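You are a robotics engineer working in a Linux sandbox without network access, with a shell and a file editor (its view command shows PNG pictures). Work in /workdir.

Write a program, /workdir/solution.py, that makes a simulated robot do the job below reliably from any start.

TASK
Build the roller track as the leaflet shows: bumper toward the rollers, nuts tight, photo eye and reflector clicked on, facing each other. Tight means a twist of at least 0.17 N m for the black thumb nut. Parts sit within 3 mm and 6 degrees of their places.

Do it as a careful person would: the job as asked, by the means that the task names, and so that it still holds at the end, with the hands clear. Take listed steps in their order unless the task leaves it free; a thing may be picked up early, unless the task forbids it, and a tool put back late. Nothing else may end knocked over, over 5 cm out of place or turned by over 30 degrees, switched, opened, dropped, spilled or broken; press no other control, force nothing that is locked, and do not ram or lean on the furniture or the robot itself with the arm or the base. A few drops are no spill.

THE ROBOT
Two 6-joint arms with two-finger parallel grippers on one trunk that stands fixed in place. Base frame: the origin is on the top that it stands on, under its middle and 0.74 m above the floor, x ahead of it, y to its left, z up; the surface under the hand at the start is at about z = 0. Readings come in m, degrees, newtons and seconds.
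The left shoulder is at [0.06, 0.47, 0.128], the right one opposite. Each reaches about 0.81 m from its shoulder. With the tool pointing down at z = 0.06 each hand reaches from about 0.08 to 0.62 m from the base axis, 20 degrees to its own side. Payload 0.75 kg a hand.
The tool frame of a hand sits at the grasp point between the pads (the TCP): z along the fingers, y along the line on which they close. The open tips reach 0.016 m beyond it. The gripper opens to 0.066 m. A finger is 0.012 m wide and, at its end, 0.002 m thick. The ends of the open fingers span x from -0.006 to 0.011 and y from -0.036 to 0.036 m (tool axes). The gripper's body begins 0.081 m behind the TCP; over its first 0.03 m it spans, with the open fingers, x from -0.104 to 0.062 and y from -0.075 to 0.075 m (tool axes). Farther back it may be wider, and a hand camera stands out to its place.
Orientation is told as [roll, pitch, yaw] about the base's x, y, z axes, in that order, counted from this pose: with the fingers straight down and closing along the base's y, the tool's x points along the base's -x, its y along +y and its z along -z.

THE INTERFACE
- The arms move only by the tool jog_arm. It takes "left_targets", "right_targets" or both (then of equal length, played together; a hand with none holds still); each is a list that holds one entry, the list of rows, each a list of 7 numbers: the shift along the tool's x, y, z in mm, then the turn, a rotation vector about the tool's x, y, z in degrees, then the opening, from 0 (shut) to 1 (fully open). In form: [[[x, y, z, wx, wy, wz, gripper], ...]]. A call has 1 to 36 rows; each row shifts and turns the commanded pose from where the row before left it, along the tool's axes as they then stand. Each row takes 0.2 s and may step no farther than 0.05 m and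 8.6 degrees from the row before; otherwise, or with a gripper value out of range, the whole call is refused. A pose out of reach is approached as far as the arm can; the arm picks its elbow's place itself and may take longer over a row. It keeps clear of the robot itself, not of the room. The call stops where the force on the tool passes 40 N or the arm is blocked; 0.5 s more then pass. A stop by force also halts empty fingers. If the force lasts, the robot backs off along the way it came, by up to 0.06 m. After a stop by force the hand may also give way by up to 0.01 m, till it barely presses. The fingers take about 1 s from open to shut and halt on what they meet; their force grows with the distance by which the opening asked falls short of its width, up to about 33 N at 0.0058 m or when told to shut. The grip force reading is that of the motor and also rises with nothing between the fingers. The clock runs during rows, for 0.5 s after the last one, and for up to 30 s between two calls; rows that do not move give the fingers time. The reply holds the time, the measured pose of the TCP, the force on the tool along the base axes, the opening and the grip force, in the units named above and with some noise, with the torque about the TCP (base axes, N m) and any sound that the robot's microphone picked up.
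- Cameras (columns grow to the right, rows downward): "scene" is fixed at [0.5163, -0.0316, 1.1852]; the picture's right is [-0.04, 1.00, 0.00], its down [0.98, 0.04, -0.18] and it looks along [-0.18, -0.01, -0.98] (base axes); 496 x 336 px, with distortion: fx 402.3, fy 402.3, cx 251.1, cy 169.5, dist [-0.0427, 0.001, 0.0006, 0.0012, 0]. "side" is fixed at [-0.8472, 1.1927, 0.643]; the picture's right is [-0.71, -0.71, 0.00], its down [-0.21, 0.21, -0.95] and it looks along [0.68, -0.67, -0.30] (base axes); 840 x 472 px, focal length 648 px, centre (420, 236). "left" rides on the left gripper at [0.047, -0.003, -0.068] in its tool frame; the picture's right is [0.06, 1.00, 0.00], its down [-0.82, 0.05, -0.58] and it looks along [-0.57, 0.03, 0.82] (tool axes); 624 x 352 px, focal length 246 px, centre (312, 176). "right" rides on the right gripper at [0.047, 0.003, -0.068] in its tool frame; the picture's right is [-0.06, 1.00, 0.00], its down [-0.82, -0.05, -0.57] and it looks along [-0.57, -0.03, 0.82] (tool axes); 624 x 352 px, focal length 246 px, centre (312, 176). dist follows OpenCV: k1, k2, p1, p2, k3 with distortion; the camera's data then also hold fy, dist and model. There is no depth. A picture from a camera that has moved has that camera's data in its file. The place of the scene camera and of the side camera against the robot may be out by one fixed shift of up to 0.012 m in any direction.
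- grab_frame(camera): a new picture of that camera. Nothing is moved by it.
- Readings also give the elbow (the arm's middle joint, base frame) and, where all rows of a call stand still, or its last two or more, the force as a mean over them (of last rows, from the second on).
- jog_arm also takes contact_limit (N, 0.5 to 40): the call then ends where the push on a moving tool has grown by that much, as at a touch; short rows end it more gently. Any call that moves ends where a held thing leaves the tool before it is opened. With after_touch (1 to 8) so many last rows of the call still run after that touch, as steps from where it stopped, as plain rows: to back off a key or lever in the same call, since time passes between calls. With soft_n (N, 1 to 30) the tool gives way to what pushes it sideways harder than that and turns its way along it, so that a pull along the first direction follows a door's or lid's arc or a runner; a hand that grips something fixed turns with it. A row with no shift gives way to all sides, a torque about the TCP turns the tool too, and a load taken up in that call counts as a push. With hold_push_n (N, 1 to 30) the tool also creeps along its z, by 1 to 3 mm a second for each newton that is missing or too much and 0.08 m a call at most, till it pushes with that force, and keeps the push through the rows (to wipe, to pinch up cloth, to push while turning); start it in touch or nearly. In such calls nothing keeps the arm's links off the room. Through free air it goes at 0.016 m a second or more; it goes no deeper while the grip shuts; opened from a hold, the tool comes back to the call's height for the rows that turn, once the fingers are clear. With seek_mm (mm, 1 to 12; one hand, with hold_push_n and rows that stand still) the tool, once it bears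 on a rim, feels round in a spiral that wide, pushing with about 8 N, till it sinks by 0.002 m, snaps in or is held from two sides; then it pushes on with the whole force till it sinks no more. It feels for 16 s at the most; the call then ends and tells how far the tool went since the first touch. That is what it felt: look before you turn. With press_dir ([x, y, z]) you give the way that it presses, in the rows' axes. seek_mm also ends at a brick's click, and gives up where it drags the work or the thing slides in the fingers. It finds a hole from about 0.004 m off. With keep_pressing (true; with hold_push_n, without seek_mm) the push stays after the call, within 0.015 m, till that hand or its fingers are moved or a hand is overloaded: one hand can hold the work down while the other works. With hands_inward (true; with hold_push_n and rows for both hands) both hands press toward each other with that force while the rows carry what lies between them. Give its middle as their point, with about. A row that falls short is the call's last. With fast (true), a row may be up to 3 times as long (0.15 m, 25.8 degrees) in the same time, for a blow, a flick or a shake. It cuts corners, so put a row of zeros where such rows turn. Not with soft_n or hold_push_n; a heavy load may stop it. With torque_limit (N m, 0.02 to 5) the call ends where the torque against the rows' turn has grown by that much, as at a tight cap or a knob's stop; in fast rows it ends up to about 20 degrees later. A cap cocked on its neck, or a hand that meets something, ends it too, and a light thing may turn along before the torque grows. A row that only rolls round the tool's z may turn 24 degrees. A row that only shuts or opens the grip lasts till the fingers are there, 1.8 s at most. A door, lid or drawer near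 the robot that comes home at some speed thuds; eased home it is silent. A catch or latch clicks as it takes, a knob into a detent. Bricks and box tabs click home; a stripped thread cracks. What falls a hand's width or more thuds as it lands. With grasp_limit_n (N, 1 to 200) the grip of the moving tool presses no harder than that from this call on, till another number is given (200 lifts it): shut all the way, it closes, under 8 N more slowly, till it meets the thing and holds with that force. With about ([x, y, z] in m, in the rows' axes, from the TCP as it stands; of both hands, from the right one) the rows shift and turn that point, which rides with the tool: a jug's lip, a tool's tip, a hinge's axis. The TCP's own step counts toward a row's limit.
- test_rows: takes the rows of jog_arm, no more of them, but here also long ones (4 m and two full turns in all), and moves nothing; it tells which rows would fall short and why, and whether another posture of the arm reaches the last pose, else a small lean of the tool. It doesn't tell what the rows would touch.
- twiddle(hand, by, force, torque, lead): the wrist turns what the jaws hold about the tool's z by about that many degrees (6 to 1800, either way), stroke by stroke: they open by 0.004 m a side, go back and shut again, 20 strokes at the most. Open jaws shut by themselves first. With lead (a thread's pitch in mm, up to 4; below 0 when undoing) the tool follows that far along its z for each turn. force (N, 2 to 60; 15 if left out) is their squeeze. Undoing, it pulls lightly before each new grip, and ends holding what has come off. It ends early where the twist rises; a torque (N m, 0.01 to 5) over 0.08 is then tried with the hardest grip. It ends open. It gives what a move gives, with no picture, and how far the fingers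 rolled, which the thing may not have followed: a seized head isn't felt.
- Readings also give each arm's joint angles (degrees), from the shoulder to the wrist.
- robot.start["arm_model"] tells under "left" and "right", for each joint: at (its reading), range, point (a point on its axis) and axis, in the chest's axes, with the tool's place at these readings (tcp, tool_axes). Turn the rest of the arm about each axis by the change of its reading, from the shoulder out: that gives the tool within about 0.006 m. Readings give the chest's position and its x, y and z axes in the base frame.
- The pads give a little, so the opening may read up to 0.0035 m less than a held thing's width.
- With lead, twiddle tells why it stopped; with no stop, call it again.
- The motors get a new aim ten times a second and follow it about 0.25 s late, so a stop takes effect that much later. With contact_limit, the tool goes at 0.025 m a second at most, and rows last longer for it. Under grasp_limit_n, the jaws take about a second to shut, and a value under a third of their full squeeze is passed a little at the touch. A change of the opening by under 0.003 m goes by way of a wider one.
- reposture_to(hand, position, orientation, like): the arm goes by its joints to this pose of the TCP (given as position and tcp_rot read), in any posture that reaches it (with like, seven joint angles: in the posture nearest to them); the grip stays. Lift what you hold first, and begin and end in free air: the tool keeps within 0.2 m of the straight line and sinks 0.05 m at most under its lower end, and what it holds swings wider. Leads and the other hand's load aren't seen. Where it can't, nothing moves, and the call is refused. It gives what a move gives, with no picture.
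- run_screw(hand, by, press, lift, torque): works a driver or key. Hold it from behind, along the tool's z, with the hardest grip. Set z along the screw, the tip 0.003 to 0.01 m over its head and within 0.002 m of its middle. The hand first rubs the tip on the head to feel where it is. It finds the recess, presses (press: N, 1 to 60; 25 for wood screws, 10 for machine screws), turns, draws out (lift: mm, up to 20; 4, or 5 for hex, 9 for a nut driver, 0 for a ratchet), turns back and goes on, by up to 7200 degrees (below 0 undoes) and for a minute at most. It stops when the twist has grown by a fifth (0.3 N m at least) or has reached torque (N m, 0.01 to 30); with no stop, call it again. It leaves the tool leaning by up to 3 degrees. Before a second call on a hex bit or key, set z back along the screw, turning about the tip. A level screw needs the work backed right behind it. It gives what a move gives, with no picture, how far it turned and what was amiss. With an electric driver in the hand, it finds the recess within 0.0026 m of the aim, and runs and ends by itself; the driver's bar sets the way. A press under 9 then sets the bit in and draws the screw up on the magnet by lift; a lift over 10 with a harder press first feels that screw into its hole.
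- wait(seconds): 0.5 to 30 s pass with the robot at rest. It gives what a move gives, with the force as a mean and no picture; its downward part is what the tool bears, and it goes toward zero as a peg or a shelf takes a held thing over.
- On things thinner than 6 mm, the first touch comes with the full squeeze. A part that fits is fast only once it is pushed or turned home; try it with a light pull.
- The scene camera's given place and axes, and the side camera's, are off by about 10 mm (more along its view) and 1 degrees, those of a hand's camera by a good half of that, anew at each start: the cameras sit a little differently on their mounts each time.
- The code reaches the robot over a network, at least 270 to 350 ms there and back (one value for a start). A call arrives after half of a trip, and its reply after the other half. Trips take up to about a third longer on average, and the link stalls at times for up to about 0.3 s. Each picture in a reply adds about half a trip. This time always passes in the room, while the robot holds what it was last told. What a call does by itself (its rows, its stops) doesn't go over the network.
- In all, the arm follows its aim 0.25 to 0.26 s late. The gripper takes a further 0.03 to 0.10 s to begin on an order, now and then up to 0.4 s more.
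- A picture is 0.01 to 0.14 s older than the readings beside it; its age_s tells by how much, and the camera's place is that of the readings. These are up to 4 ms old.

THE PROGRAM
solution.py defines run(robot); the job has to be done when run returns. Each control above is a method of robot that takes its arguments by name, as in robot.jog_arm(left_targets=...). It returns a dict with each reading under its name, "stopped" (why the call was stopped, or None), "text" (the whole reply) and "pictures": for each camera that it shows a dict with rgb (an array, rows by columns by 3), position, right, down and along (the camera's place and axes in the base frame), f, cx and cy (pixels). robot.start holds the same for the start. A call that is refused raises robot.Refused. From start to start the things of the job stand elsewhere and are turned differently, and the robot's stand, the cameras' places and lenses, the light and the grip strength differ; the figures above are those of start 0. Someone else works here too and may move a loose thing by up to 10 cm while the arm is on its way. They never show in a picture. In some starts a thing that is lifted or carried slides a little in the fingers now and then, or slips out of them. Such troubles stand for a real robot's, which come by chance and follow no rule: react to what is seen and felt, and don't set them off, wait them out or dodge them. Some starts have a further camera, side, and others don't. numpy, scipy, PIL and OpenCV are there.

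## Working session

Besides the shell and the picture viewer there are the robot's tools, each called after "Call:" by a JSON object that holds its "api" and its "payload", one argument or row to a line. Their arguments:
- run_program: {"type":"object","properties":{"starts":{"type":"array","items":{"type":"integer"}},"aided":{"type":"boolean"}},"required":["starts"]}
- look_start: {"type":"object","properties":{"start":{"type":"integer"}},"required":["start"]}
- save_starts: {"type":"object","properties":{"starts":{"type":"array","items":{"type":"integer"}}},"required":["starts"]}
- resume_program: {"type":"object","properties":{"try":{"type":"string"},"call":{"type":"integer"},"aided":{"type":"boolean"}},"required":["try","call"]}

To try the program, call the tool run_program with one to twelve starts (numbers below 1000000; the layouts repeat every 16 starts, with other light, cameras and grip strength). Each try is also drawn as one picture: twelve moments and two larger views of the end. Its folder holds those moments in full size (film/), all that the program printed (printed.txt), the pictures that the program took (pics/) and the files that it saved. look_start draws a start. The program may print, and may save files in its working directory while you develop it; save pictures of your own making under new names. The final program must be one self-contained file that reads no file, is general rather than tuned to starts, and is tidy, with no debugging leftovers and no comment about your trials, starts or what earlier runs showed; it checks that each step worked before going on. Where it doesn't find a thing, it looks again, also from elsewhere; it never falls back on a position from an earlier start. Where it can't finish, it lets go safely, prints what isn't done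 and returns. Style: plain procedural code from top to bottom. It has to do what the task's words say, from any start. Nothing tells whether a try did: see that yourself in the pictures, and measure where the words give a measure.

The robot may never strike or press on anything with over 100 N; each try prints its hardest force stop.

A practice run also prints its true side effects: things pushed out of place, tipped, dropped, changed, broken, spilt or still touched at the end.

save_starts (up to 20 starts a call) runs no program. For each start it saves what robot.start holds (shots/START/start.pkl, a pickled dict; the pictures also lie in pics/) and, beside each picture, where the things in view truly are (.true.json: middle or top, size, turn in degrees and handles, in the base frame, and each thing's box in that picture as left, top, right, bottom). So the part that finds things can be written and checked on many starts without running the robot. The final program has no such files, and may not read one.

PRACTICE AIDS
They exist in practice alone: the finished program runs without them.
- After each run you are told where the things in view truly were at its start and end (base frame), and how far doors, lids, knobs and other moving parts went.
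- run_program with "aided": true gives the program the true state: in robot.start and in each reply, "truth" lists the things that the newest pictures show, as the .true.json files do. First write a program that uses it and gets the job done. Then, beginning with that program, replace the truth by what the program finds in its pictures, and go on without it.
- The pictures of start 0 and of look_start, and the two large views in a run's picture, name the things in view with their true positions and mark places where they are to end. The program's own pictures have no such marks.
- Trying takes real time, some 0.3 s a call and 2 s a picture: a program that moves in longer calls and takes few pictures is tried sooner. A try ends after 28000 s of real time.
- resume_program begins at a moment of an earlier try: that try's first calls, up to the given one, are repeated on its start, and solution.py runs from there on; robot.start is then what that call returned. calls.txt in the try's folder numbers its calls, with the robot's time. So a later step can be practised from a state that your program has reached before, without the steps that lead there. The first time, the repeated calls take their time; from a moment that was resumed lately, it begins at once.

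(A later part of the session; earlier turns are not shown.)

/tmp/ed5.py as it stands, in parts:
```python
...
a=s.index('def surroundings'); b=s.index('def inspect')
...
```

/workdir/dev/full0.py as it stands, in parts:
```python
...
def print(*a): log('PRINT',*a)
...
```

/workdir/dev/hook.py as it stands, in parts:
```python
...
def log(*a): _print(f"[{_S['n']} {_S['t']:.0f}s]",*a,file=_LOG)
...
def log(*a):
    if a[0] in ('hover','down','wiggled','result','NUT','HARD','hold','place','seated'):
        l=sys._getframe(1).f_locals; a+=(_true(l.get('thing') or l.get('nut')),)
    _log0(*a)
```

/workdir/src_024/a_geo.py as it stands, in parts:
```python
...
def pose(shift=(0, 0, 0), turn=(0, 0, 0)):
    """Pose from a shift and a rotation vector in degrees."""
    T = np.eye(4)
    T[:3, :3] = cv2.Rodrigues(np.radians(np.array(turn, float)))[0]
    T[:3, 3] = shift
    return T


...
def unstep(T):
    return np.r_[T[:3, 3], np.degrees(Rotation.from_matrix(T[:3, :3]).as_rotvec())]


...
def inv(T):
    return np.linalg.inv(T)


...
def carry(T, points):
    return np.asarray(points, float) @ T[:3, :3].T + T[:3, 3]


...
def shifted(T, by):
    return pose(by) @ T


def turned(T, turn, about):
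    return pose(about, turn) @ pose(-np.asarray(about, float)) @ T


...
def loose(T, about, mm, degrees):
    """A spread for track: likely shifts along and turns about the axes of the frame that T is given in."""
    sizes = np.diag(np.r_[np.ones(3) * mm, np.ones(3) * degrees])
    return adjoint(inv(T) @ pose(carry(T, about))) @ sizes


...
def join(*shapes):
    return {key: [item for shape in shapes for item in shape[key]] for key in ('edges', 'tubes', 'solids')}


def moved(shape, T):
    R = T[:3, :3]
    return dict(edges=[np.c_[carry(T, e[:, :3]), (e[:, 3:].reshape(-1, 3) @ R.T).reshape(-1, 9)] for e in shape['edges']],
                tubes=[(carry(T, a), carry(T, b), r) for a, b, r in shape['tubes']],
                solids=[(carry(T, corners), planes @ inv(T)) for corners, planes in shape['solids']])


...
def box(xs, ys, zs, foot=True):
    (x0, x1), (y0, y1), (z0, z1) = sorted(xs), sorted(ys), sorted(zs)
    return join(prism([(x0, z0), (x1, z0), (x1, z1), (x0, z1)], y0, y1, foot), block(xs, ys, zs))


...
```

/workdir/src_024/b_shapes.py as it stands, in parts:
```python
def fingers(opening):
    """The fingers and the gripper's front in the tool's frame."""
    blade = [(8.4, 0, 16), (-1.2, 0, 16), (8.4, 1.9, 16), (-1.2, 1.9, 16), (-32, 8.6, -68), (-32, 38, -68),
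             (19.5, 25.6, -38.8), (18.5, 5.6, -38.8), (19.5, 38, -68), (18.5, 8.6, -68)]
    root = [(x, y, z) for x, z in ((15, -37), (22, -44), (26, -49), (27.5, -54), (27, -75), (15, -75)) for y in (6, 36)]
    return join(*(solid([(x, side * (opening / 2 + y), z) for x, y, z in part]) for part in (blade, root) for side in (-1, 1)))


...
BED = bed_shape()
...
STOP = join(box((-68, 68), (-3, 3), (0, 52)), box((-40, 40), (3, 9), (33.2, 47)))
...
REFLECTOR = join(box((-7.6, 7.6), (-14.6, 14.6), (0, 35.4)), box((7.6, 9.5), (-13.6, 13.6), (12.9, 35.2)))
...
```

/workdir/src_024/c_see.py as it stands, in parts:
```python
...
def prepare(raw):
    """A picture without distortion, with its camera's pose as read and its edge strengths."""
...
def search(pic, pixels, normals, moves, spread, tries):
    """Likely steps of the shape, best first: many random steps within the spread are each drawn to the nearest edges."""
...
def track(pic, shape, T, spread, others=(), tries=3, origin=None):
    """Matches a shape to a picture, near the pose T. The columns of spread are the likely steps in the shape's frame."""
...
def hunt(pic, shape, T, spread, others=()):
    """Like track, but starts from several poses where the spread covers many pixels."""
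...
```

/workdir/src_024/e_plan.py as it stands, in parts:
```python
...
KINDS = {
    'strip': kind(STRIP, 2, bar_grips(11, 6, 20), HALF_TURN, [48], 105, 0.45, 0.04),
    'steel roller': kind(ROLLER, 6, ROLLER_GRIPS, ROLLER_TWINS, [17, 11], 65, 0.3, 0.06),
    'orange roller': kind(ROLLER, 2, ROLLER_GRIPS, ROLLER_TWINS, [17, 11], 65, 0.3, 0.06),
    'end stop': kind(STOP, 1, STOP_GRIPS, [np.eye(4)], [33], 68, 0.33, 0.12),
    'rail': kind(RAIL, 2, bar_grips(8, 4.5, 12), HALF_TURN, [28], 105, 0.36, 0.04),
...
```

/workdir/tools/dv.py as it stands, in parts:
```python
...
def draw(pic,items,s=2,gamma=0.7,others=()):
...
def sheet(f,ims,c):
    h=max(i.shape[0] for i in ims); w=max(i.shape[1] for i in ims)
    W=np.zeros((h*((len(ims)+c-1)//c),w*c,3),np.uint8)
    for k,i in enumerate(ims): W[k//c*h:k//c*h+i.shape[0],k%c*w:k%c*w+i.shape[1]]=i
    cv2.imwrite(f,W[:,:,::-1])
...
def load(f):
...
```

View /workdir/v/a.png

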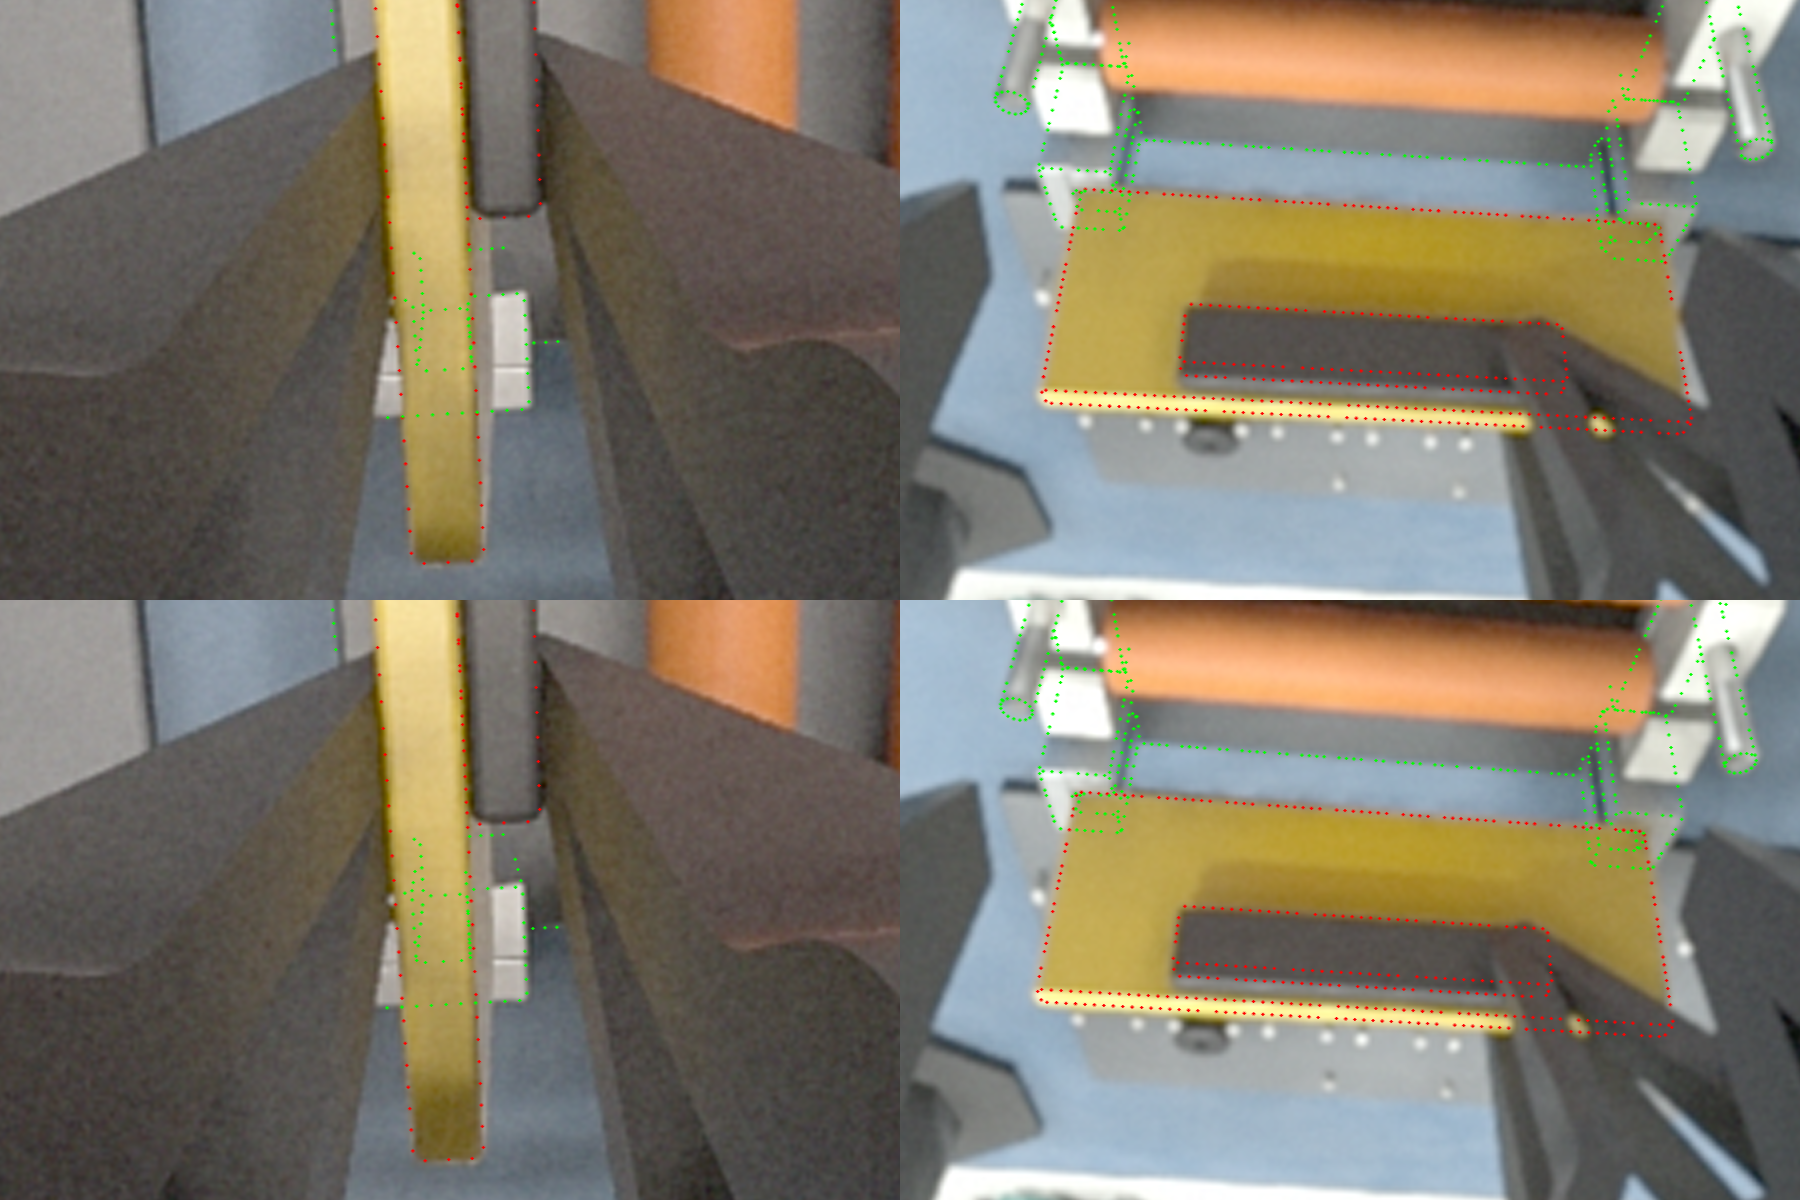

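```bash
cd /workdir && python - <<'EOF'
import glob,re,numpy as np,collections
R=collections.defaultdict(list)
for f in sorted(glob.glob('/workdir/runs/02[0-4]_start*/log.txt')):
    k=None; cur=None
    for l in open(f):
        m=re.search(r'===== fit the (.*) cpu',l)
        if m: k=m.group(1)
        if '] place' in l: cur=[f.split('/')[-2][2:].replace('_start','/'),'']; R[k].append(cur); cur.append(l.split()[4]+'@'+l.split()[6][:2])
        for key,c in (('] hover','h'),('] down','d'),('] wiggled','W'),('] seated','s'),('go home','!'),('not go in','X'),('not sit','?')):
            if key in l and cur: cur[1]+=c
for k,v in R.items():
    c=collections.Counter(x[1] for x in v); print(k,len(v),c.most_common(14))
for k in ('reflector','photo eye','end stop'): print(k,R[k])
EOF
grep -h "robot's body\|can't take\|out of reach" runs/02[0-4]*/log.txt | sed 's/.*out of reach, approached as far as the arm can: //' | sed 's/row[s]* [0-9,to -]*//g' | cut -c1-120 | sort | uniq -c | sort -rn | head -40
```

```text
strip 84 [('hds', 65), ('hdWhdWhdWX', 7), ('hdWs', 5), ('', 3), ('hdWhds', 2), ('hdWhdWhds?', 1), ('hdWhdWs', 1)]
steel roller 220 [('hdds', 160), ('', 20), ('hds', 18), ('hdWhdWhdWX', 8), ('hdWs', 6), ('hds?', 2), ('hdWhdWh', 1), ('hdWs?', 1), ('hdWhdWhds', 1), ('hdWdWhdWhdWds?', 1), ('hdWhdWhd', 1), ('hddWs', 1)]
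orange roller 68 [('hdds', 53), ('hds', 7), ('', 3), ('hds?', 2), ('hdWs', 1), ('hddWs', 1), ('hdWhdWhdWX', 1)]
end stop 40 [('hds', 26), ('hdWhdWhdWX', 7), ('', 2), ('hdWs', 2), ('hdWhds', 1), ('hdWhdWs', 1), ('hdWhdWhds', 1)]
rail 97 [('hds', 41), ('hds!', 22), ('hdWhds', 6), ('hdWs', 6), ('hdWs!', 5), ('', 4), ('hdWhdWhdWX', 4), ('hdWs?', 2), ('hds?', 2), ('hdWhdWhds!', 1), ('hdWhds!', 1), ('hdWhds?', 1), ('hdWhdWs', 1), ('hdWhdWhds', 1)]
nut 101 [('hds', 85), ('hdWs', 8), ('', 4), ('hdWhdWs', 2), ('hdWhds', 1), ('hds?', 1)]
photo eye 26 [('hds', 18), ('hdWhdWhdWX', 5), ('hdWsss', 1), ('hdss', 1), ('hdWs', 1)]
reflector 25 [('hds', 13), ('hdss', 3), ('hdsssssss?', 2), ('hdWss', 2), ('hdWhd', 1), ('', 1), ('hdsss', 1), ('hdsssssss!', 1), ('hdWsss', 1)]
reflector [['2/80', 'hdsssssss?', '45.2@0.'], ['2/80', 'hds', '45.2@0.'], ['2/81', 'hds', '45.2@0.'], ['2/82', 'hdWss', '33.0@9.'], ['2/83', 'hds', '45.2@10'], ['2/84', 'hdWhd', '45.2@19'], ['2/85', 'hdss', '33.0@29'], ['2/86', 'hdss', '45.2@20'], ['2/92', 'hds', '45.2@0.'], ['2/93', 'hdWss', '45.2@39'], ['2/95', 'hdss', '45.2@30'], ['3/34', 'hds', '33.0@10'], ['3/68', '', '45.2@19'], ['3/70', 'hds', '45.2@9.'], ['3/87', 'hds', '45.2@0.'], ['3/94', 'hds', '45.2@19'], ['4/100', 'hdsss', '45.2@20'], ['4/103', 'hds', '45.2@0.'], ['4/104', 'hdsssssss!', '33.0@19'], ['4/104', 'hdsssssss?', '33.0@25'], ['4/105', 'hds', '45.2@10'], ['4/106', 'hds', '45.2@0.'], ['4/107', 'hds', '45.2@39'], ['4/108', 'hds', '45.2@0.'], ['4/109', 'hdWsss', '45.2@40']]
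photo eye [['2/80', 'hds', '41.4@29'], ['2/81', 'hds', '41.4@19'], ['2/82', 'hdWhdWhdWX', '41.4@49'], ['2/82', 'hdWhdWhdWX', '41.4@55'], ['2/82', 'hdWhdWhdWX', '41.4@50'], ['2/82', 'hdWhdWhdWX', '41.4@49'], ['2/82', 'hdWhdWhdWX', '41.4@50'], ['2/82', 'hds', '41.4@49'], ['2/83', 'hds', '41.4@10'], ['2/84', 'hds', '41.4@9.'], ['2/85', 'hds', '41.4@10'], ['2/86', 'hds', '41.4@20'], ['2/92', 'hds', '41.4@19'], ['2/93', 'hds', '41.4@0.'], ['2/95', 'hdWsss', '41.4@20'], ['3/34', 'hds', '41.4@49'], ['3/70', 'hds', '41.4@19'], ['3/87', 'hdss', '41.4@10'], ['3/94', 'hds', '41.4@0.'], ['4/100', 'hdWs', '41.4@9.'], ['4/103', 'hds', '41.4@10'], ['4/105', 'hds', '41.4@0.'], ['4/106', 'hds', '41.4@10'], ['4/107', 'hds', '41.4@9.'], ['4/108', 'hds', '41.4@20'], ['4/109', 'hds', '41.4@0.']]
end stop [['1/54', 'hdWhdWhdWX', '28@14'], ['1/54', 'hds', '28@4.'], ['1/58', 'hds', '28@25'], ['1/59', 'hds', '28@33'], ['1/66', 'hds', '28@1.'], ['2/80', 'hds', '28@22'], ['2/81', 'hds', '28@7.'], ['2/82', 'hds', '28@0.'], ['2/83', 'hds', '28@30'], ['2/84', 'hds', '28@29'], ['2/85', 'hdWhds', '28@29'], ['2/86', 'hds', '28@14'], ['2/92', 'hds', '28@22'], ['2/93', 'hds', '28@30'], ['2/95', 'hds', '28@29'], ['3/34', 'hds', '28@0.'], ['3/68', 'hds', '28@29'], ['3/70', 'hds', '28@14'], ['3/87', '', '28@37'], ['3/87', 'hds', '28@30'], ['3/88', 'hdWhdWhdWX', '28@29'], ['3/88', 'hdWhdWhdWX', '28@22'], ['3/88', 'hdWhdWhdWX', '28@7.'], ['3/88', 'hdWhdWhdWX', '28@13'], ['3/88', 'hds', '28@0.'], ['3/90', 'hds', '28@29'], ['3/91', '', '28@30'], ['3/94', 'hdWhdWs', '28@45'], ['4/100', 'hdWhdWhds', '28@29'], ['4/101', 'hds', '28@29'], ['4/102', 'hds', '28@15'], ['4/103', 'hdWs', '28@37'], ['4/104', 'hdWhdWhdWX', '28@29'], ['4/104', 'hdWhdWhdWX', '28@24'], ['4/104', 'hds', '28@0.'], ['4/105', 'hdWs', '28@29'], ['4/106',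 'hds', '28@29'], ['4/107', 'hds', '28@29'], ['4/108', 'hds', '28@22'], ['4/109', 'hds', '28@29']]
     17 (: the arm would meet the robot's body; short by 0.022 m and 0.0 degrees)
      7 (: the arm would meet the robot's body; short by 0.023 m and 0.0 degrees)
      5 (: the arm can't take that pose from this posture; short by 0.028 m and 8.0 degrees)
      5 (: the arm can't take that pose from this posture; short by 0.01 m and 4.0 degrees)
      5 (: joint 5 at its end (1 is at the shoulder); short by 0.019 m and 7.0 degrees) / stops so far: 1, the hardest at 47 N
      4 (: the arm would meet the robot's body; short by 0.021 m and 0.0 degrees)
      4 (: the arm would meet the robot's body; short by 0.014 m and 2.0 degrees) / stops so far: 1
      3 (: joint 5 at its end (1 is at the shoulder); short by 0.008 m and 0.0 degrees) / stops so far: 1, the hardest at 47 N
      3 (: joint 2 at its end (1 is at the shoulder); short by 0.042 m and 0.0 degrees)
      2 (: the arm would meet the robot's body; short by 0.031 m and 0.0 degrees) / stops so far: 1
      2 (: the arm would meet the robot's body; short by 0.026 m and 1.0 degrees)
      2 (: the arm would meet the robot's body; short by 0.011 m and 0.0 degrees) / stops so far: 1
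      2 (: the arm would meet the robot's body; short by 0.009 m and 0.0 degrees) / stops so far: 1
      2 (: the arm would meet the robot's body; short by 0.004 m and 0.0 degrees) / stops so far: 1
      2 (: the arm can't take that pose from this posture; short by 0.027 m and 8.0 degrees)
      2 (: the arm can't take that pose from this posture; short by 0.011 m and 4.0 degrees)
      2 (: joint 5 at its end (1 is at the shoulder); short by 0.019 m and 0.0 degrees) / stops so far: 1, the hardest at 47 N
      2 (: joint 2 at its end (1 is at the shoulder); short by 0.045 m and 0.0 degrees)
      2 (: joint 2 at its end (1 is at the shoulder); short by 0.04 m and 0.0 degrees)
      2 (: joint 2 at its end (1 is at the shoulder); short by 0.034 m and 0.0 degrees)
      2 (: joint 2 at its end (1 is at the shoulder); short by 0.031 m and 0.0 degrees)
      2 (: joint 2 at its end (1 is at the shoulder); short by 0.03 m and 0.0 degrees)
      1 [478 1066s] PRINT fit the nut: stopped in (right hand): the arm was blocked (arm near the robot's body); the commanded p
      1 (: the arm would meet the robot's body; short by 0.032 m and 0.0 degrees) / stops so far: 1
      1 (: the arm would meet the robot's body; short by 0.029 m and 1.0 degrees) / stops so far: 1
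      1 (: the arm would meet the robot's body; short by 0.028 m and 1.0 degrees) / stops so far: 1
      1 (: the arm would meet the robot's body; short by 0.027 m and 1.0 degrees) / stops so far: 1
      1 (: the arm would meet the robot's body; short by 0.027 m and 1.0 degrees)
      1 (: the arm would meet the robot's body; short by 0.025 m and 0.0 degrees)
      1 (: the arm would meet the robot's body; short by 0.022 m and 0.0 degrees) / stops so far: 1
      1 (: the arm would meet the robot's body; short by 0.021 m and 1.0 degrees) / stops so far: 1
      1 (: the arm would meet the robot's body; short by 0.021 m and 1.0 degrees)
      1 (: the arm would meet the robot's body; short by 0.02 m and 1.0 degrees) / stops so far: 1
      1 (: the arm would meet the robot's body; short by 0.02 m and 0.0 degrees) / stops so far: 1
      1 (: the arm would meet the robot's body; short by 0.02 m and 0.0 degrees)
      1 (: the arm would meet the robot's body; short by 0.019 m and 0.0 degrees) / stops so far: 1
      1 (: the arm would meet the robot's body; short by 0.018 m and 0.0 degrees)
      1 (: the arm would meet the robot's body; short by 0.015 m and 2.0 degrees)
      1 (: the arm would meet the robot's body; short by 0.012 m and 1.0 degrees) / stops so far: 1
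      1 (: the arm would meet the robot's body; short by 0.012 m and 0.0 degrees)
```

```bash
cd /workdir && cat > /tmp/t.py <<'EOF'
exec(open('/workdir/tools/dv.py').read())
import re
end=pose((161.9,0,9.4),90*Z); K=KINDS['end stop']['keys']
for f in sorted(glob.glob('/workdir/runs/02[2-4]_start*/log.txt')):
    d=os.path.dirname(f); k=None; ps=[]; L=open(f).read().split('\n'); n=0
    for i,l in enumerate(L):
        m=re.search(r'===== fit the (.*) cpu',l)
        if m: k=m.group(1)
        if k!='end stop': continue
        m=re.search(r' p(\d+) BED',l)
        if m: ps.append(int(m.group(1)))
        if '] place' in l: n=0; lean=l.split()[6][:2]
        if '] down' in l and n<2:
            n+=1
            g=np.array(re.findall(r'\[([-\d\. e]+)\]',l.split('down')[1])[0].split(),float).reshape(2,3); out=[]
            for no in ps[-2:]:
                r=pickle.load(open(f'{d}/p{no:03d}.pkl','rb')); p=prepare(r['raw']); p['pose']=inv(r['fits'][0]['view']); p['fingers']=moved(fingers(r['opening']),inv(r['mount']))['solids']
                T=shifted(end,g.mean(0)); T=turned(T,(np.degrees((g[1,2]-g[0,2])/136),0,-np.degrees((g[1,0]-g[0,0])/136)),T[:3,3])
                own=r['opening']<15
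                ft=track(p,STOP,T,loose(T,(0,0,40),np.array([2,.4,.4]) if own else 2,np.array([.3,1,1]) if own else 1),BED['solids']); gg=carry(ft['pose'],K)-carry(end,K)
                out.append(f"{'own' if own else 'wat'} x {gg[:,0].round(1)} y {gg[0,1]:.1f}")
            print(d[-11:],lean,'IN ' if g[:,2].max()<30 else 'out','est x',g[:,0].round(1),'y',g[0,1].round(1),'z',g[:,2].round(0),*out,re.search('TRUE.*?\]',l).group(0) if 'TRUE' in l else '')
EOF
python /tmp/t.py 2>&1 | grep -v Warn
```

```text
  print(d[-11:],lean,'IN ' if g[:,2].max()<30 else 'out','est x',g[:,0].round(1),'y',g[0,1].round(1),'z',g[:,2].round(0),*out,re.search('TRUE.*?\]',l).group(0) if 'TRUE' in l else '')
022_start80 22 IN  est x [1.9 1.6] y 0.5 z [24. 24.] own x [-0.3 -0.2] y 0.5 wat x [2.8 2. ] y 0.6 TRUE-est [-1.4  0.4  1. ]
022_start81 7. IN  est x [1.7 1. ] y 0.9 z [24. 24.] own x [-2.  -1.4] y 0.9 wat x [2.4 2. ] y 0.9 TRUE-est [-1.2 -0.8  0.4]
022_start82 0. IN  est x [1.6 0.8] y -1.4 z [24. 24.] own x [0.6 0.7] y -1.4 wat x [2.2 2.1] y -1.7 TRUE-est [-1.2  0.4 -0.5]
022_start83 30 IN  est x [2.3 2.1] y -0.1 z [25. 25.] own x [0.6 1.6] y -0.3 wat x [2.5 2.9] y -0.3 TRUE-est [-1.4 -1.3  0.8]
022_start84 29 IN  est x [2.6 1.4] y 0.3 z [25. 26.] own x [-0.4 -0.3] y 0.2 wat x [3.7 2.8] y 0.2 TRUE-est [-1.7  0.1  1.3]
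022_start85 29 out est x [-1.2  0.3] y -0.4 z [32. 27.] own x [-2.2  1.1] y -0.5 wat x [-1.2  0.6] y -0.5 TRUE-est [-0.   0.1  0.1]
022_start85 29 IN  est x [2.  2.1] y -0.3 z [24. 24.] own x [1.2 1.5] y -0.4 wat x [3.2 3.6] y -0.8 TRUE-est [-0.2 -0.2 -0.2]
022_start86 14 IN  est x [0.6 0.7] y 0.4 z [25. 24.] own x [1.5 1.6] y 0.5 wat x [1.2 1.5] y 0.4 TRUE-est [-1.6  1.2  0.2]
022_start92 22 IN  est x [1.8 1.3] y 0.7 z [26. 26.] own x [1.9 1.8] y 0.8 wat x [2.3 1.8] y 0.7 TRUE-est [-1.5 -0.7  0.7]
022_start93 30 IN  est x [2.7 1.2] y 0.0 z [25. 26.] own x [-0.1 -0.3] y -0.2 wat x [4.1 3.4] y -0.6 TRUE-est [-0.8  0.3  0.6]
022_start95 29 IN  est x [2.4 1.4] y 0.3 z [25. 26.] own x [-1.5 -0.2] y 0.1 wat x [3.3 3.1] y -0.3 TRUE-est [-1.3 -0.2 -0.1]
023_start34 0. IN  est x [1.2 0.7] y -0.1 z [26. 26.] own x [-0.1 -0.2] y -0.1 wat x [1.4 1.3] y -0.3 TRUE-est [-1.1 -0.4  0.3]
023_start68 29 IN  est x [1.5 2.4] y -0.3 z [26. 24.] own x [1.2 2. ] y -0.3 wat x [2.5 3.9] y -0.8 TRUE-est [-1.   0.4 -0.1]
023_start70 14 IN  est x [0.6 0.2] y 1.3 z [22. 22.] own x [-0.7 -0.8] y 1.1 wat x [2.5 2.3] y 1.2 TRUE-est [-0.3  0.2  0.3]
023_start87 30 IN  est x [1.9 3.1] y 0.6 z [25. 24.] own x [1.8 1.7] y 0.9 wat x [3. 4.] y 0.7 TRUE-est [-2.3  0.3  0.4]
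023_start88 29 out est x [-1.7  0.9] y 0.6 z [32. 26.] own x [-3.3 -0.2] y 0.3 wat x [-1.   2.2] y 0.4 TRUE-est [-0.9 -0.6  0.2]
023_start88 29 out est x [0.  0.5] y -0.3 z [32. 31.] own x [1.5 0.9] y -0.4 wat x [-0.6  0.3] y -0.3 TRUE-est [-2.7 -0.6  0.9]
023_start88 22 out est x [-1.5 -0.9] y 0.8 z [32. 31.] own x [0.9 0.1] y 0.4 wat x [-1.7 -1.1] y 0.8 TRUE-est [-1.5 -0.8  0.7]
023_start88 22 out est x [-0.9 -0.7] y 0.7 z [32. 31.] own x [ 0.2 -0.2] y 0.7 wat x [-1.4 -0.9] y 0.7 TRUE-est [-2.5 -0.6  0.9]
023_start88 7. out est x [ 0.2 -0.9] y 2.5 z [27. 33.] own x [-0.1 -2.3] y 2.3 wat x [ 1.6 -0.5] y 2.6 TRUE-est [-1.7 -1.1 -0.3]
023_start88 7. out est x [-1.2 -0.7] y 1.1 z [32. 32.] own x [-1.8 -1.5] y 1.0 wat x [-0.5 -0.4] y 1.1 TRUE-est [-2.4 -1.   0.4]
023_start88 13 out est x [-1.6 -0.2] y 0.6 z [32. 31.] own x [-1.7 -1.4] y 0.5 wat x [-1.2  0.1] y 0.5 TRUE-est [-1.5 -0.8  0.8]
023_start88 13 out est x [1.7 0.4] y 1.9 z [27. 31.] own x [ 1.2 -1.3] y 1.8 wat x [2.2 0.6] y 2.0 TRUE-est [-2.2 -0.5  0.5]
023_start88 0. IN  est x [2.  1.7] y 0.6 z [25. 25.] own x [1.  0.8] y 0.5 wat x [2.5 2.1] y 0.6 TRUE-est [-1.9 -0.8  0.8]
023_start90 29 IN  est x [1.9 1.2] y 1.6 z [25. 27.] own x [-0.2 -0. ] y 1.5 wat x [2.9 2.8] y 1.6 TRUE-est [-0.2 -0.4 -0.3]
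023_start94 45 out est x [-0.  -0.3] y 0.5 z [32. 33.] own x [0.6 1.2] y 0.5 wat x [-1.4 -1. ] y 1.0 TRUE-est [1.7 0.3 0.2]
023_start94 45 out est x [1.  1.4] y 0.6 z [31. 32.] own x [2.1 2.9] y 0.5 wat x [0.5 1.2] y 0.6 TRUE-est [1.6 0.4 1.1]
24_start100 29 out est x [0.3 0.6] y -1.7 z [32. 25.] own x [-1.5  0.6] y -1.8 wat x [0.7 2. ] y -2.1 
24_start100 29 out est x [-0.8  1.9] y -1.8 z [33. 23.] own x [-1.4  1.2] y -1.9 wat x [-0.1  2.9] y -2.1 
24_start101 29 IN  est x [0.8 1.7] y -0.1 z [26. 25.] own x [0.8 1. ] y -0.2 wat x [1.2 2.5] y -0.2 
24_start102 15 IN  est x [2.2 1.2] y 0.6 z [25. 25.] own x [2.3 0.6] y 0.6 wat x [2.9 2.3] y 0.6 
24_start103 37 out est x [2.  2.8] y 0.0 z [32. 32.] own x [2.9 4.6] y 0.3 wat x [1.7 2.9] y 0.0 
24_start104 29 out est x [0.4 1.1] y 0.8 z [31. 28.] own x [-1.5  0.8] y 0.8 wat x [1.7 3.2] y 0.2 
24_start104 29 out est x [-0.2  0.4] y 0.2 z [32. 32.] own x [-0.9 -0.2] y 0.2 wat x [0.3 1.5] y 0.1 
24_start104 24 out est x [-0.1  0.2] y 0.5 z [31. 31.] own x [-0.7 -1.2] y 0.4 wat x [-0.1  0.5] y 0.5 
24_start104 24 out est x [0.3 0.6] y -0.1 z [31. 31.] own x [-0.6 -1. ] y -0.3 wat x [0.4 0.9] y -0.1 
24_start104 0. IN  est x [1.  1.6] y 0.6 z [25. 26.] own x [0.8 0.7] y 0.5 wat x [3.8 4.7] y 0.2 
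24_start105 29 out est x [-0.4 -0.6] y -0.6 z [32. 32.] own x [-1.3 -1.2] y -0.7 wat x [-0. -0.] y -0.7 
24_start106 29 IN  est x [1.8 0.7] y -0.1 z [26. 25.] own x [-0.4 -0.7] y -0.4 wat x [2.5 2.1] y -0.2 
24_start107 29 IN  est x [0.1 0.8] y -0.3 z [26. 25.] own x [2.4 2.6] y -0.5 wat x [-0.3  0.3] y -0.1 
24_start108 22 IN  est x [1.4 1. ] y 0.8 z [25. 25.] own x [-0.5 -0.2] y 1.0 wat x [2.5 2.3] y 0.5 
24_start109 29 IN  est x [2.2 1.2] y 0.0 z [25. 25.] own x [0.1 0.2] y -0.1 wat x [3.8 3.4] y -0.6 
```

```bash
cd /workdir && cat > /tmp/t.py <<'EOF'
exec(open('/workdir/tools/dv.py').read())
import re
end=pose((161.9,0,9.4),90*Z); K=KINDS['end stop']['keys']; C=[]
for f in sorted(glob.glob('/workdir/runs/02[2-4]_start*/log.txt')):
    d=os.path.dirname(f); k=None; ps=[]; L=open(f).read().split('\n'); n=0
    for i,l in enumerate(L):
        m=re.search(r'===== fit the (.*) cpu',l)
        if m: k=m.group(1)
        if k!='end stop': continue
        m=re.search(r' p(\d+) BED',l)
        if m: ps.append(int(m.group(1)))
        if '] place' in l: n=0
        if '] down' in l and n<1:
            n+=1
            g=np.array(re.findall(r'\[([-\d\. e]+)\]',l.split('down')[1])[0].split(),float).reshape(2,3)
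            r=pickle.load(open(f'{d}/p{ps[-1]:03d}.pkl','rb')); p=prepare(r['raw']); p['pose']=inv(r['fits'][0]['view']); p['fingers']=moved(fingers(r['opening']),inv(r['mount']))['solids']
            T=shifted(end,g.mean(0)); T=turned(T,(np.degrees((g[1,2]-g[0,2])/136),0,-np.degrees((g[1,0]-g[0,0])/136)),T[:3,3])
            C.append((d,g,p,T))
print(np.array([c[2]['pose'][:3,3] for c in C]).round())
for Lh,H,b in ((68,52,40),(67.6,52,39.7),(67.3,52,39.5),(67,52,39.4),(67.3,51.5,39.5),(67.3,52.5,39.5)):
    S=join(box((-Lh,Lh),(-3,3),(0,H)),box((-b,b),(3,9),(33.2,47))); xs=[];zs=[];ms=[]
    for d,g,p,T in C:
        ft=track(p,S,T,loose(T,(0,0,40),3,np.array([1,.3,.3])),BED['solids']); gg=carry(ft['pose'],K)-carry(end,K); ms.append(ft['match'])
        if g[:,2].max()<30: xs.append(gg[:,0].mean())
        elif g[:,2].min()>30: zs.append(gg[:,2].mean())
    print(Lh,H,b,'x',np.mean(xs).round(2),np.std(xs).round(2),'z',np.mean(zs).round(2),np.std(zs).round(2),np.mean(ms).round(3))
EOF
python /tmp/t.py 2>&1 | grep -v Warn
```

```text
[[-25. -58. 189.]
 [-56.   4. 141.]
 [-35. 102. 137.]
 [-28.  -9. 190.]
 [-29. -10. 198.]
 [-36. -10. 197.]
 [-14. -56. 187.]
 [-18. -55. 189.]
 [-20. -12. 190.]
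 [-23.  -3. 190.]
 [-20. 108. 134.]
 [-17.  -6. 195.]
 [-18. -58. 195.]
 [-13.  -6. 190.]
 [-20. -14. 191.]
 [-22. -12. 192.]
 [-55. -12. 137.]
 [ -8. -72. 192.]
 [-52. -13. 134.]
 [-17. -69. 195.]
 [352.  -1. 203.]
 [-34.  -5. 196.]
 [-27.  -7. 190.]
 [-28. -57. 198.]
 [345.  -5. 194.]
 [-24. -10. 186.]
 [-29. -11. 188.]
 [-53. -13. 133.]
 [-23. -15. 182.]
 [-17. -67. 196.]
 [-27.  -7. 187.]
 [-28.  15. 192.]
 [-26.  -6. 193.]]
68 52 40 x 2.51 1.05 z 31.8 0.4 0.564
67.6 52 39.7 x 1.73 0.93 z 32.21 0.31 0.559
67.3 52 39.5 x 1.13 0.91 z 32.56 0.3 0.553
67 52 39.4 x 0.63 1.06 z 32.92 0.39 0.541
67.3 51.5 39.5 x 0.84 1.04 z 33.14 0.36 0.55
67.3 52.5 39.5 x 1.69 1.5 z 32.12 0.41 0.538
```

```bash
cd /workdir && cat > /tmp/t.py <<'EOF'
exec(open('/workdir/tools/dv.py').read())
d='runs/024_start104'; ims=[]
end=pose((42,97,36.7),-90*Z)
for no,g,c in ((266,(0,.25,12.9),(308,170)),(267,(1.4,-.3,4.8),(308,170)),(270,(1.6,1.1,4.7),(308,170))):
    r=pickle.load(open(f'{d}/p{no:03d}.pkl','rb')); p=prepare(r['raw']); B=r['fits'][0]['view']; p['pose']=inv(B); p['fingers']=moved(fingers(r['opening']),inv(r['mount']))['solids']
    T=shifted(end,g); f=hunt(p,REFLECTOR,T,loose(T,(0,0,26),4,8)); f0=track(p,REFLECTOR,T,loose(T,(0,0,26),.7,.7))
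    print(no,p['pose'][:3,3],f0['match'],f['match'],f['pose'][:3,3]-end[:3,3],unstep(inv(end)@f['pose'])[3:],np.sqrt(np.diag(np.linalg.inv(f['told']+1e-4*np.eye(6)))))
    z=5
    for it in ([(REFLECTOR,T,(0,255,0))],[(REFLECTOR,f['pose'],(255,0,0))]):
        im=draw(p,it,z,0.45); u,v=int(c[0]*z-300),int(c[1]*z-320); ims.append(im[v:v+640,u:u+600])
sheet('v/a.png',ims[::2]+ims[1::2],3)
EOF
python /tmp/t.py; awk -F'[[ ]' '/fit the reflector cpu/{p=1} p' runs/022_start80/log.txt | grep -v "BED m" | head -30 | cut -c1-150
```

```text
266 [ 52.69  99.71 166.64] 0.49661890011225035 0.7457129016964013 [-1.96 -0.53 17.  ] [-1.16 -1.59 -0.26] [4.23 1.74 0.48 2.96 7.   0.38]
267 [ 54.99  99.18 154.31] 0.7414943807457519 0.7203837352252779 [ 0.74 -0.98  4.78] [-0.95 -1.18 -0.24] [4.49 1.75 0.52 2.96 7.44 0.4 ]
270 [ 54.37 100.11 154.28] 0.7246126461544478 0.7282006961469896 [0.23 0.61 4.69] [-1.97 -0.61  0.09] [4.04 1.88 0.51 3.24 6.68 0.44]
[822 1649s] ===== fit the reflector cpu 96
[828 1668s] INSPECT 0.4909332964980414 [-0.27  1.71  3.14 -0.04 -3.38 -0.09] [ 0.   -0.01  1.  ]
[828 1668s] PLAN reflector left 0.11258926105058656 False False [142.77 259.23  17.98] lean 0.6537978630816685 x 3.1999999999936
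[831 1682s] hold 0.0 45.2 pegs 0 
[832 1684s]   hold_at 0 [-0.3  0.8 -0.9]
[833 1686s] at grip [ 0.24 -0.3   0.73  0.02  0.19  0.17]
[834 1687s] closed 28.9 29.2
[835 1689s] place 5.044232974480073e-09 45.2 lean 0.005835677965436389 
[841 1703s]   hold_at 1 [-0.2 -0.4 -0.6]
[841 1703s] hover ['left'] [-0.28 -0.33 12.39 -0.28 -0.33 12.39] 
[843 1704s] down 9 [-0.34 -0.19 -0.18 -0.34 -0.19 -0.18] 
[844 1706s] seated 2 [-0.3   0.04 -0.56 -0.3   0.04 -0.56] [-1.3  0.8  8.7] 
[845 1707s] seated 4 [-0.36  0.02 -0.54 -0.36  0.02 -0.54] [-4.7  5.2  9.2] 
[846 1708s] seated 6 [-0.36 -0.2  -0.65 -0.36 -0.2  -0.65] [-1.2 -0.8 15.9] 
[847 1710s] seated 8 [-0.36 -0.2  -0.65 -0.36 -0.2  -0.65] [-2.1  2.  17.1] 
[848 1711s] seated 10 [-0.29 -0.18 -0.68 -0.29 -0.18 -0.68] [-5.2  5.8 20.3] 
[849 1712s] seated 12 [-0.29 -0.18 -0.68 -0.29 -0.18 -0.68] [-3.8  5.  23.3] 
[850 1714s] seated 14 [-0.32 -0.46 -0.78 -0.32 -0.46 -0.78] [-4.5  4.6 27.5] 
[853 1717s] result [-0.3  -0.38 -1.71 -0.3  -0.38 -1.71] [ 0.57  0.53 -0.12] 
[855 1722s] result [-1.42 -0.12 -0.77 -1.42 -0.12 -0.77] [-0.32  0.04  0.24] 
[857 1730s] result [-1.03  0.29 -0.65 -1.03  0.29 -0.65] [0.14 0.67 0.25] 
[857 1730s] PRINT fit the reflector: the reflector does not sit in its place
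[857 1730s] PLAN reflector left 6.883924514138565e-05 False False [344.42  88.91  53.74] lean 0.6816633367748701 x 3.1999999999936
[859 1734s] hold 0.0 45.2 pegs 0 
[861 1737s]   hold_at 1 [ 1.  -0.9 -1.4]
[862 1739s] at grip [ 0.41 -0.19  1.55 -0.2   0.18 -0.13]
[863 1740s] closed 28.9 29.2
[864 1742s]   > jog_arm {} F [1.2, -0.6, -6.1] M [-0.19, -0.19, -0.01] open 0.0289 28.2 heard: pop
[864 1742s] place 1.0000084004631755e-06 45.2 lean 0.08215876866528697 
[869 1748s]   hold_at 1 [-0.4 -0.4 -1.2]
```

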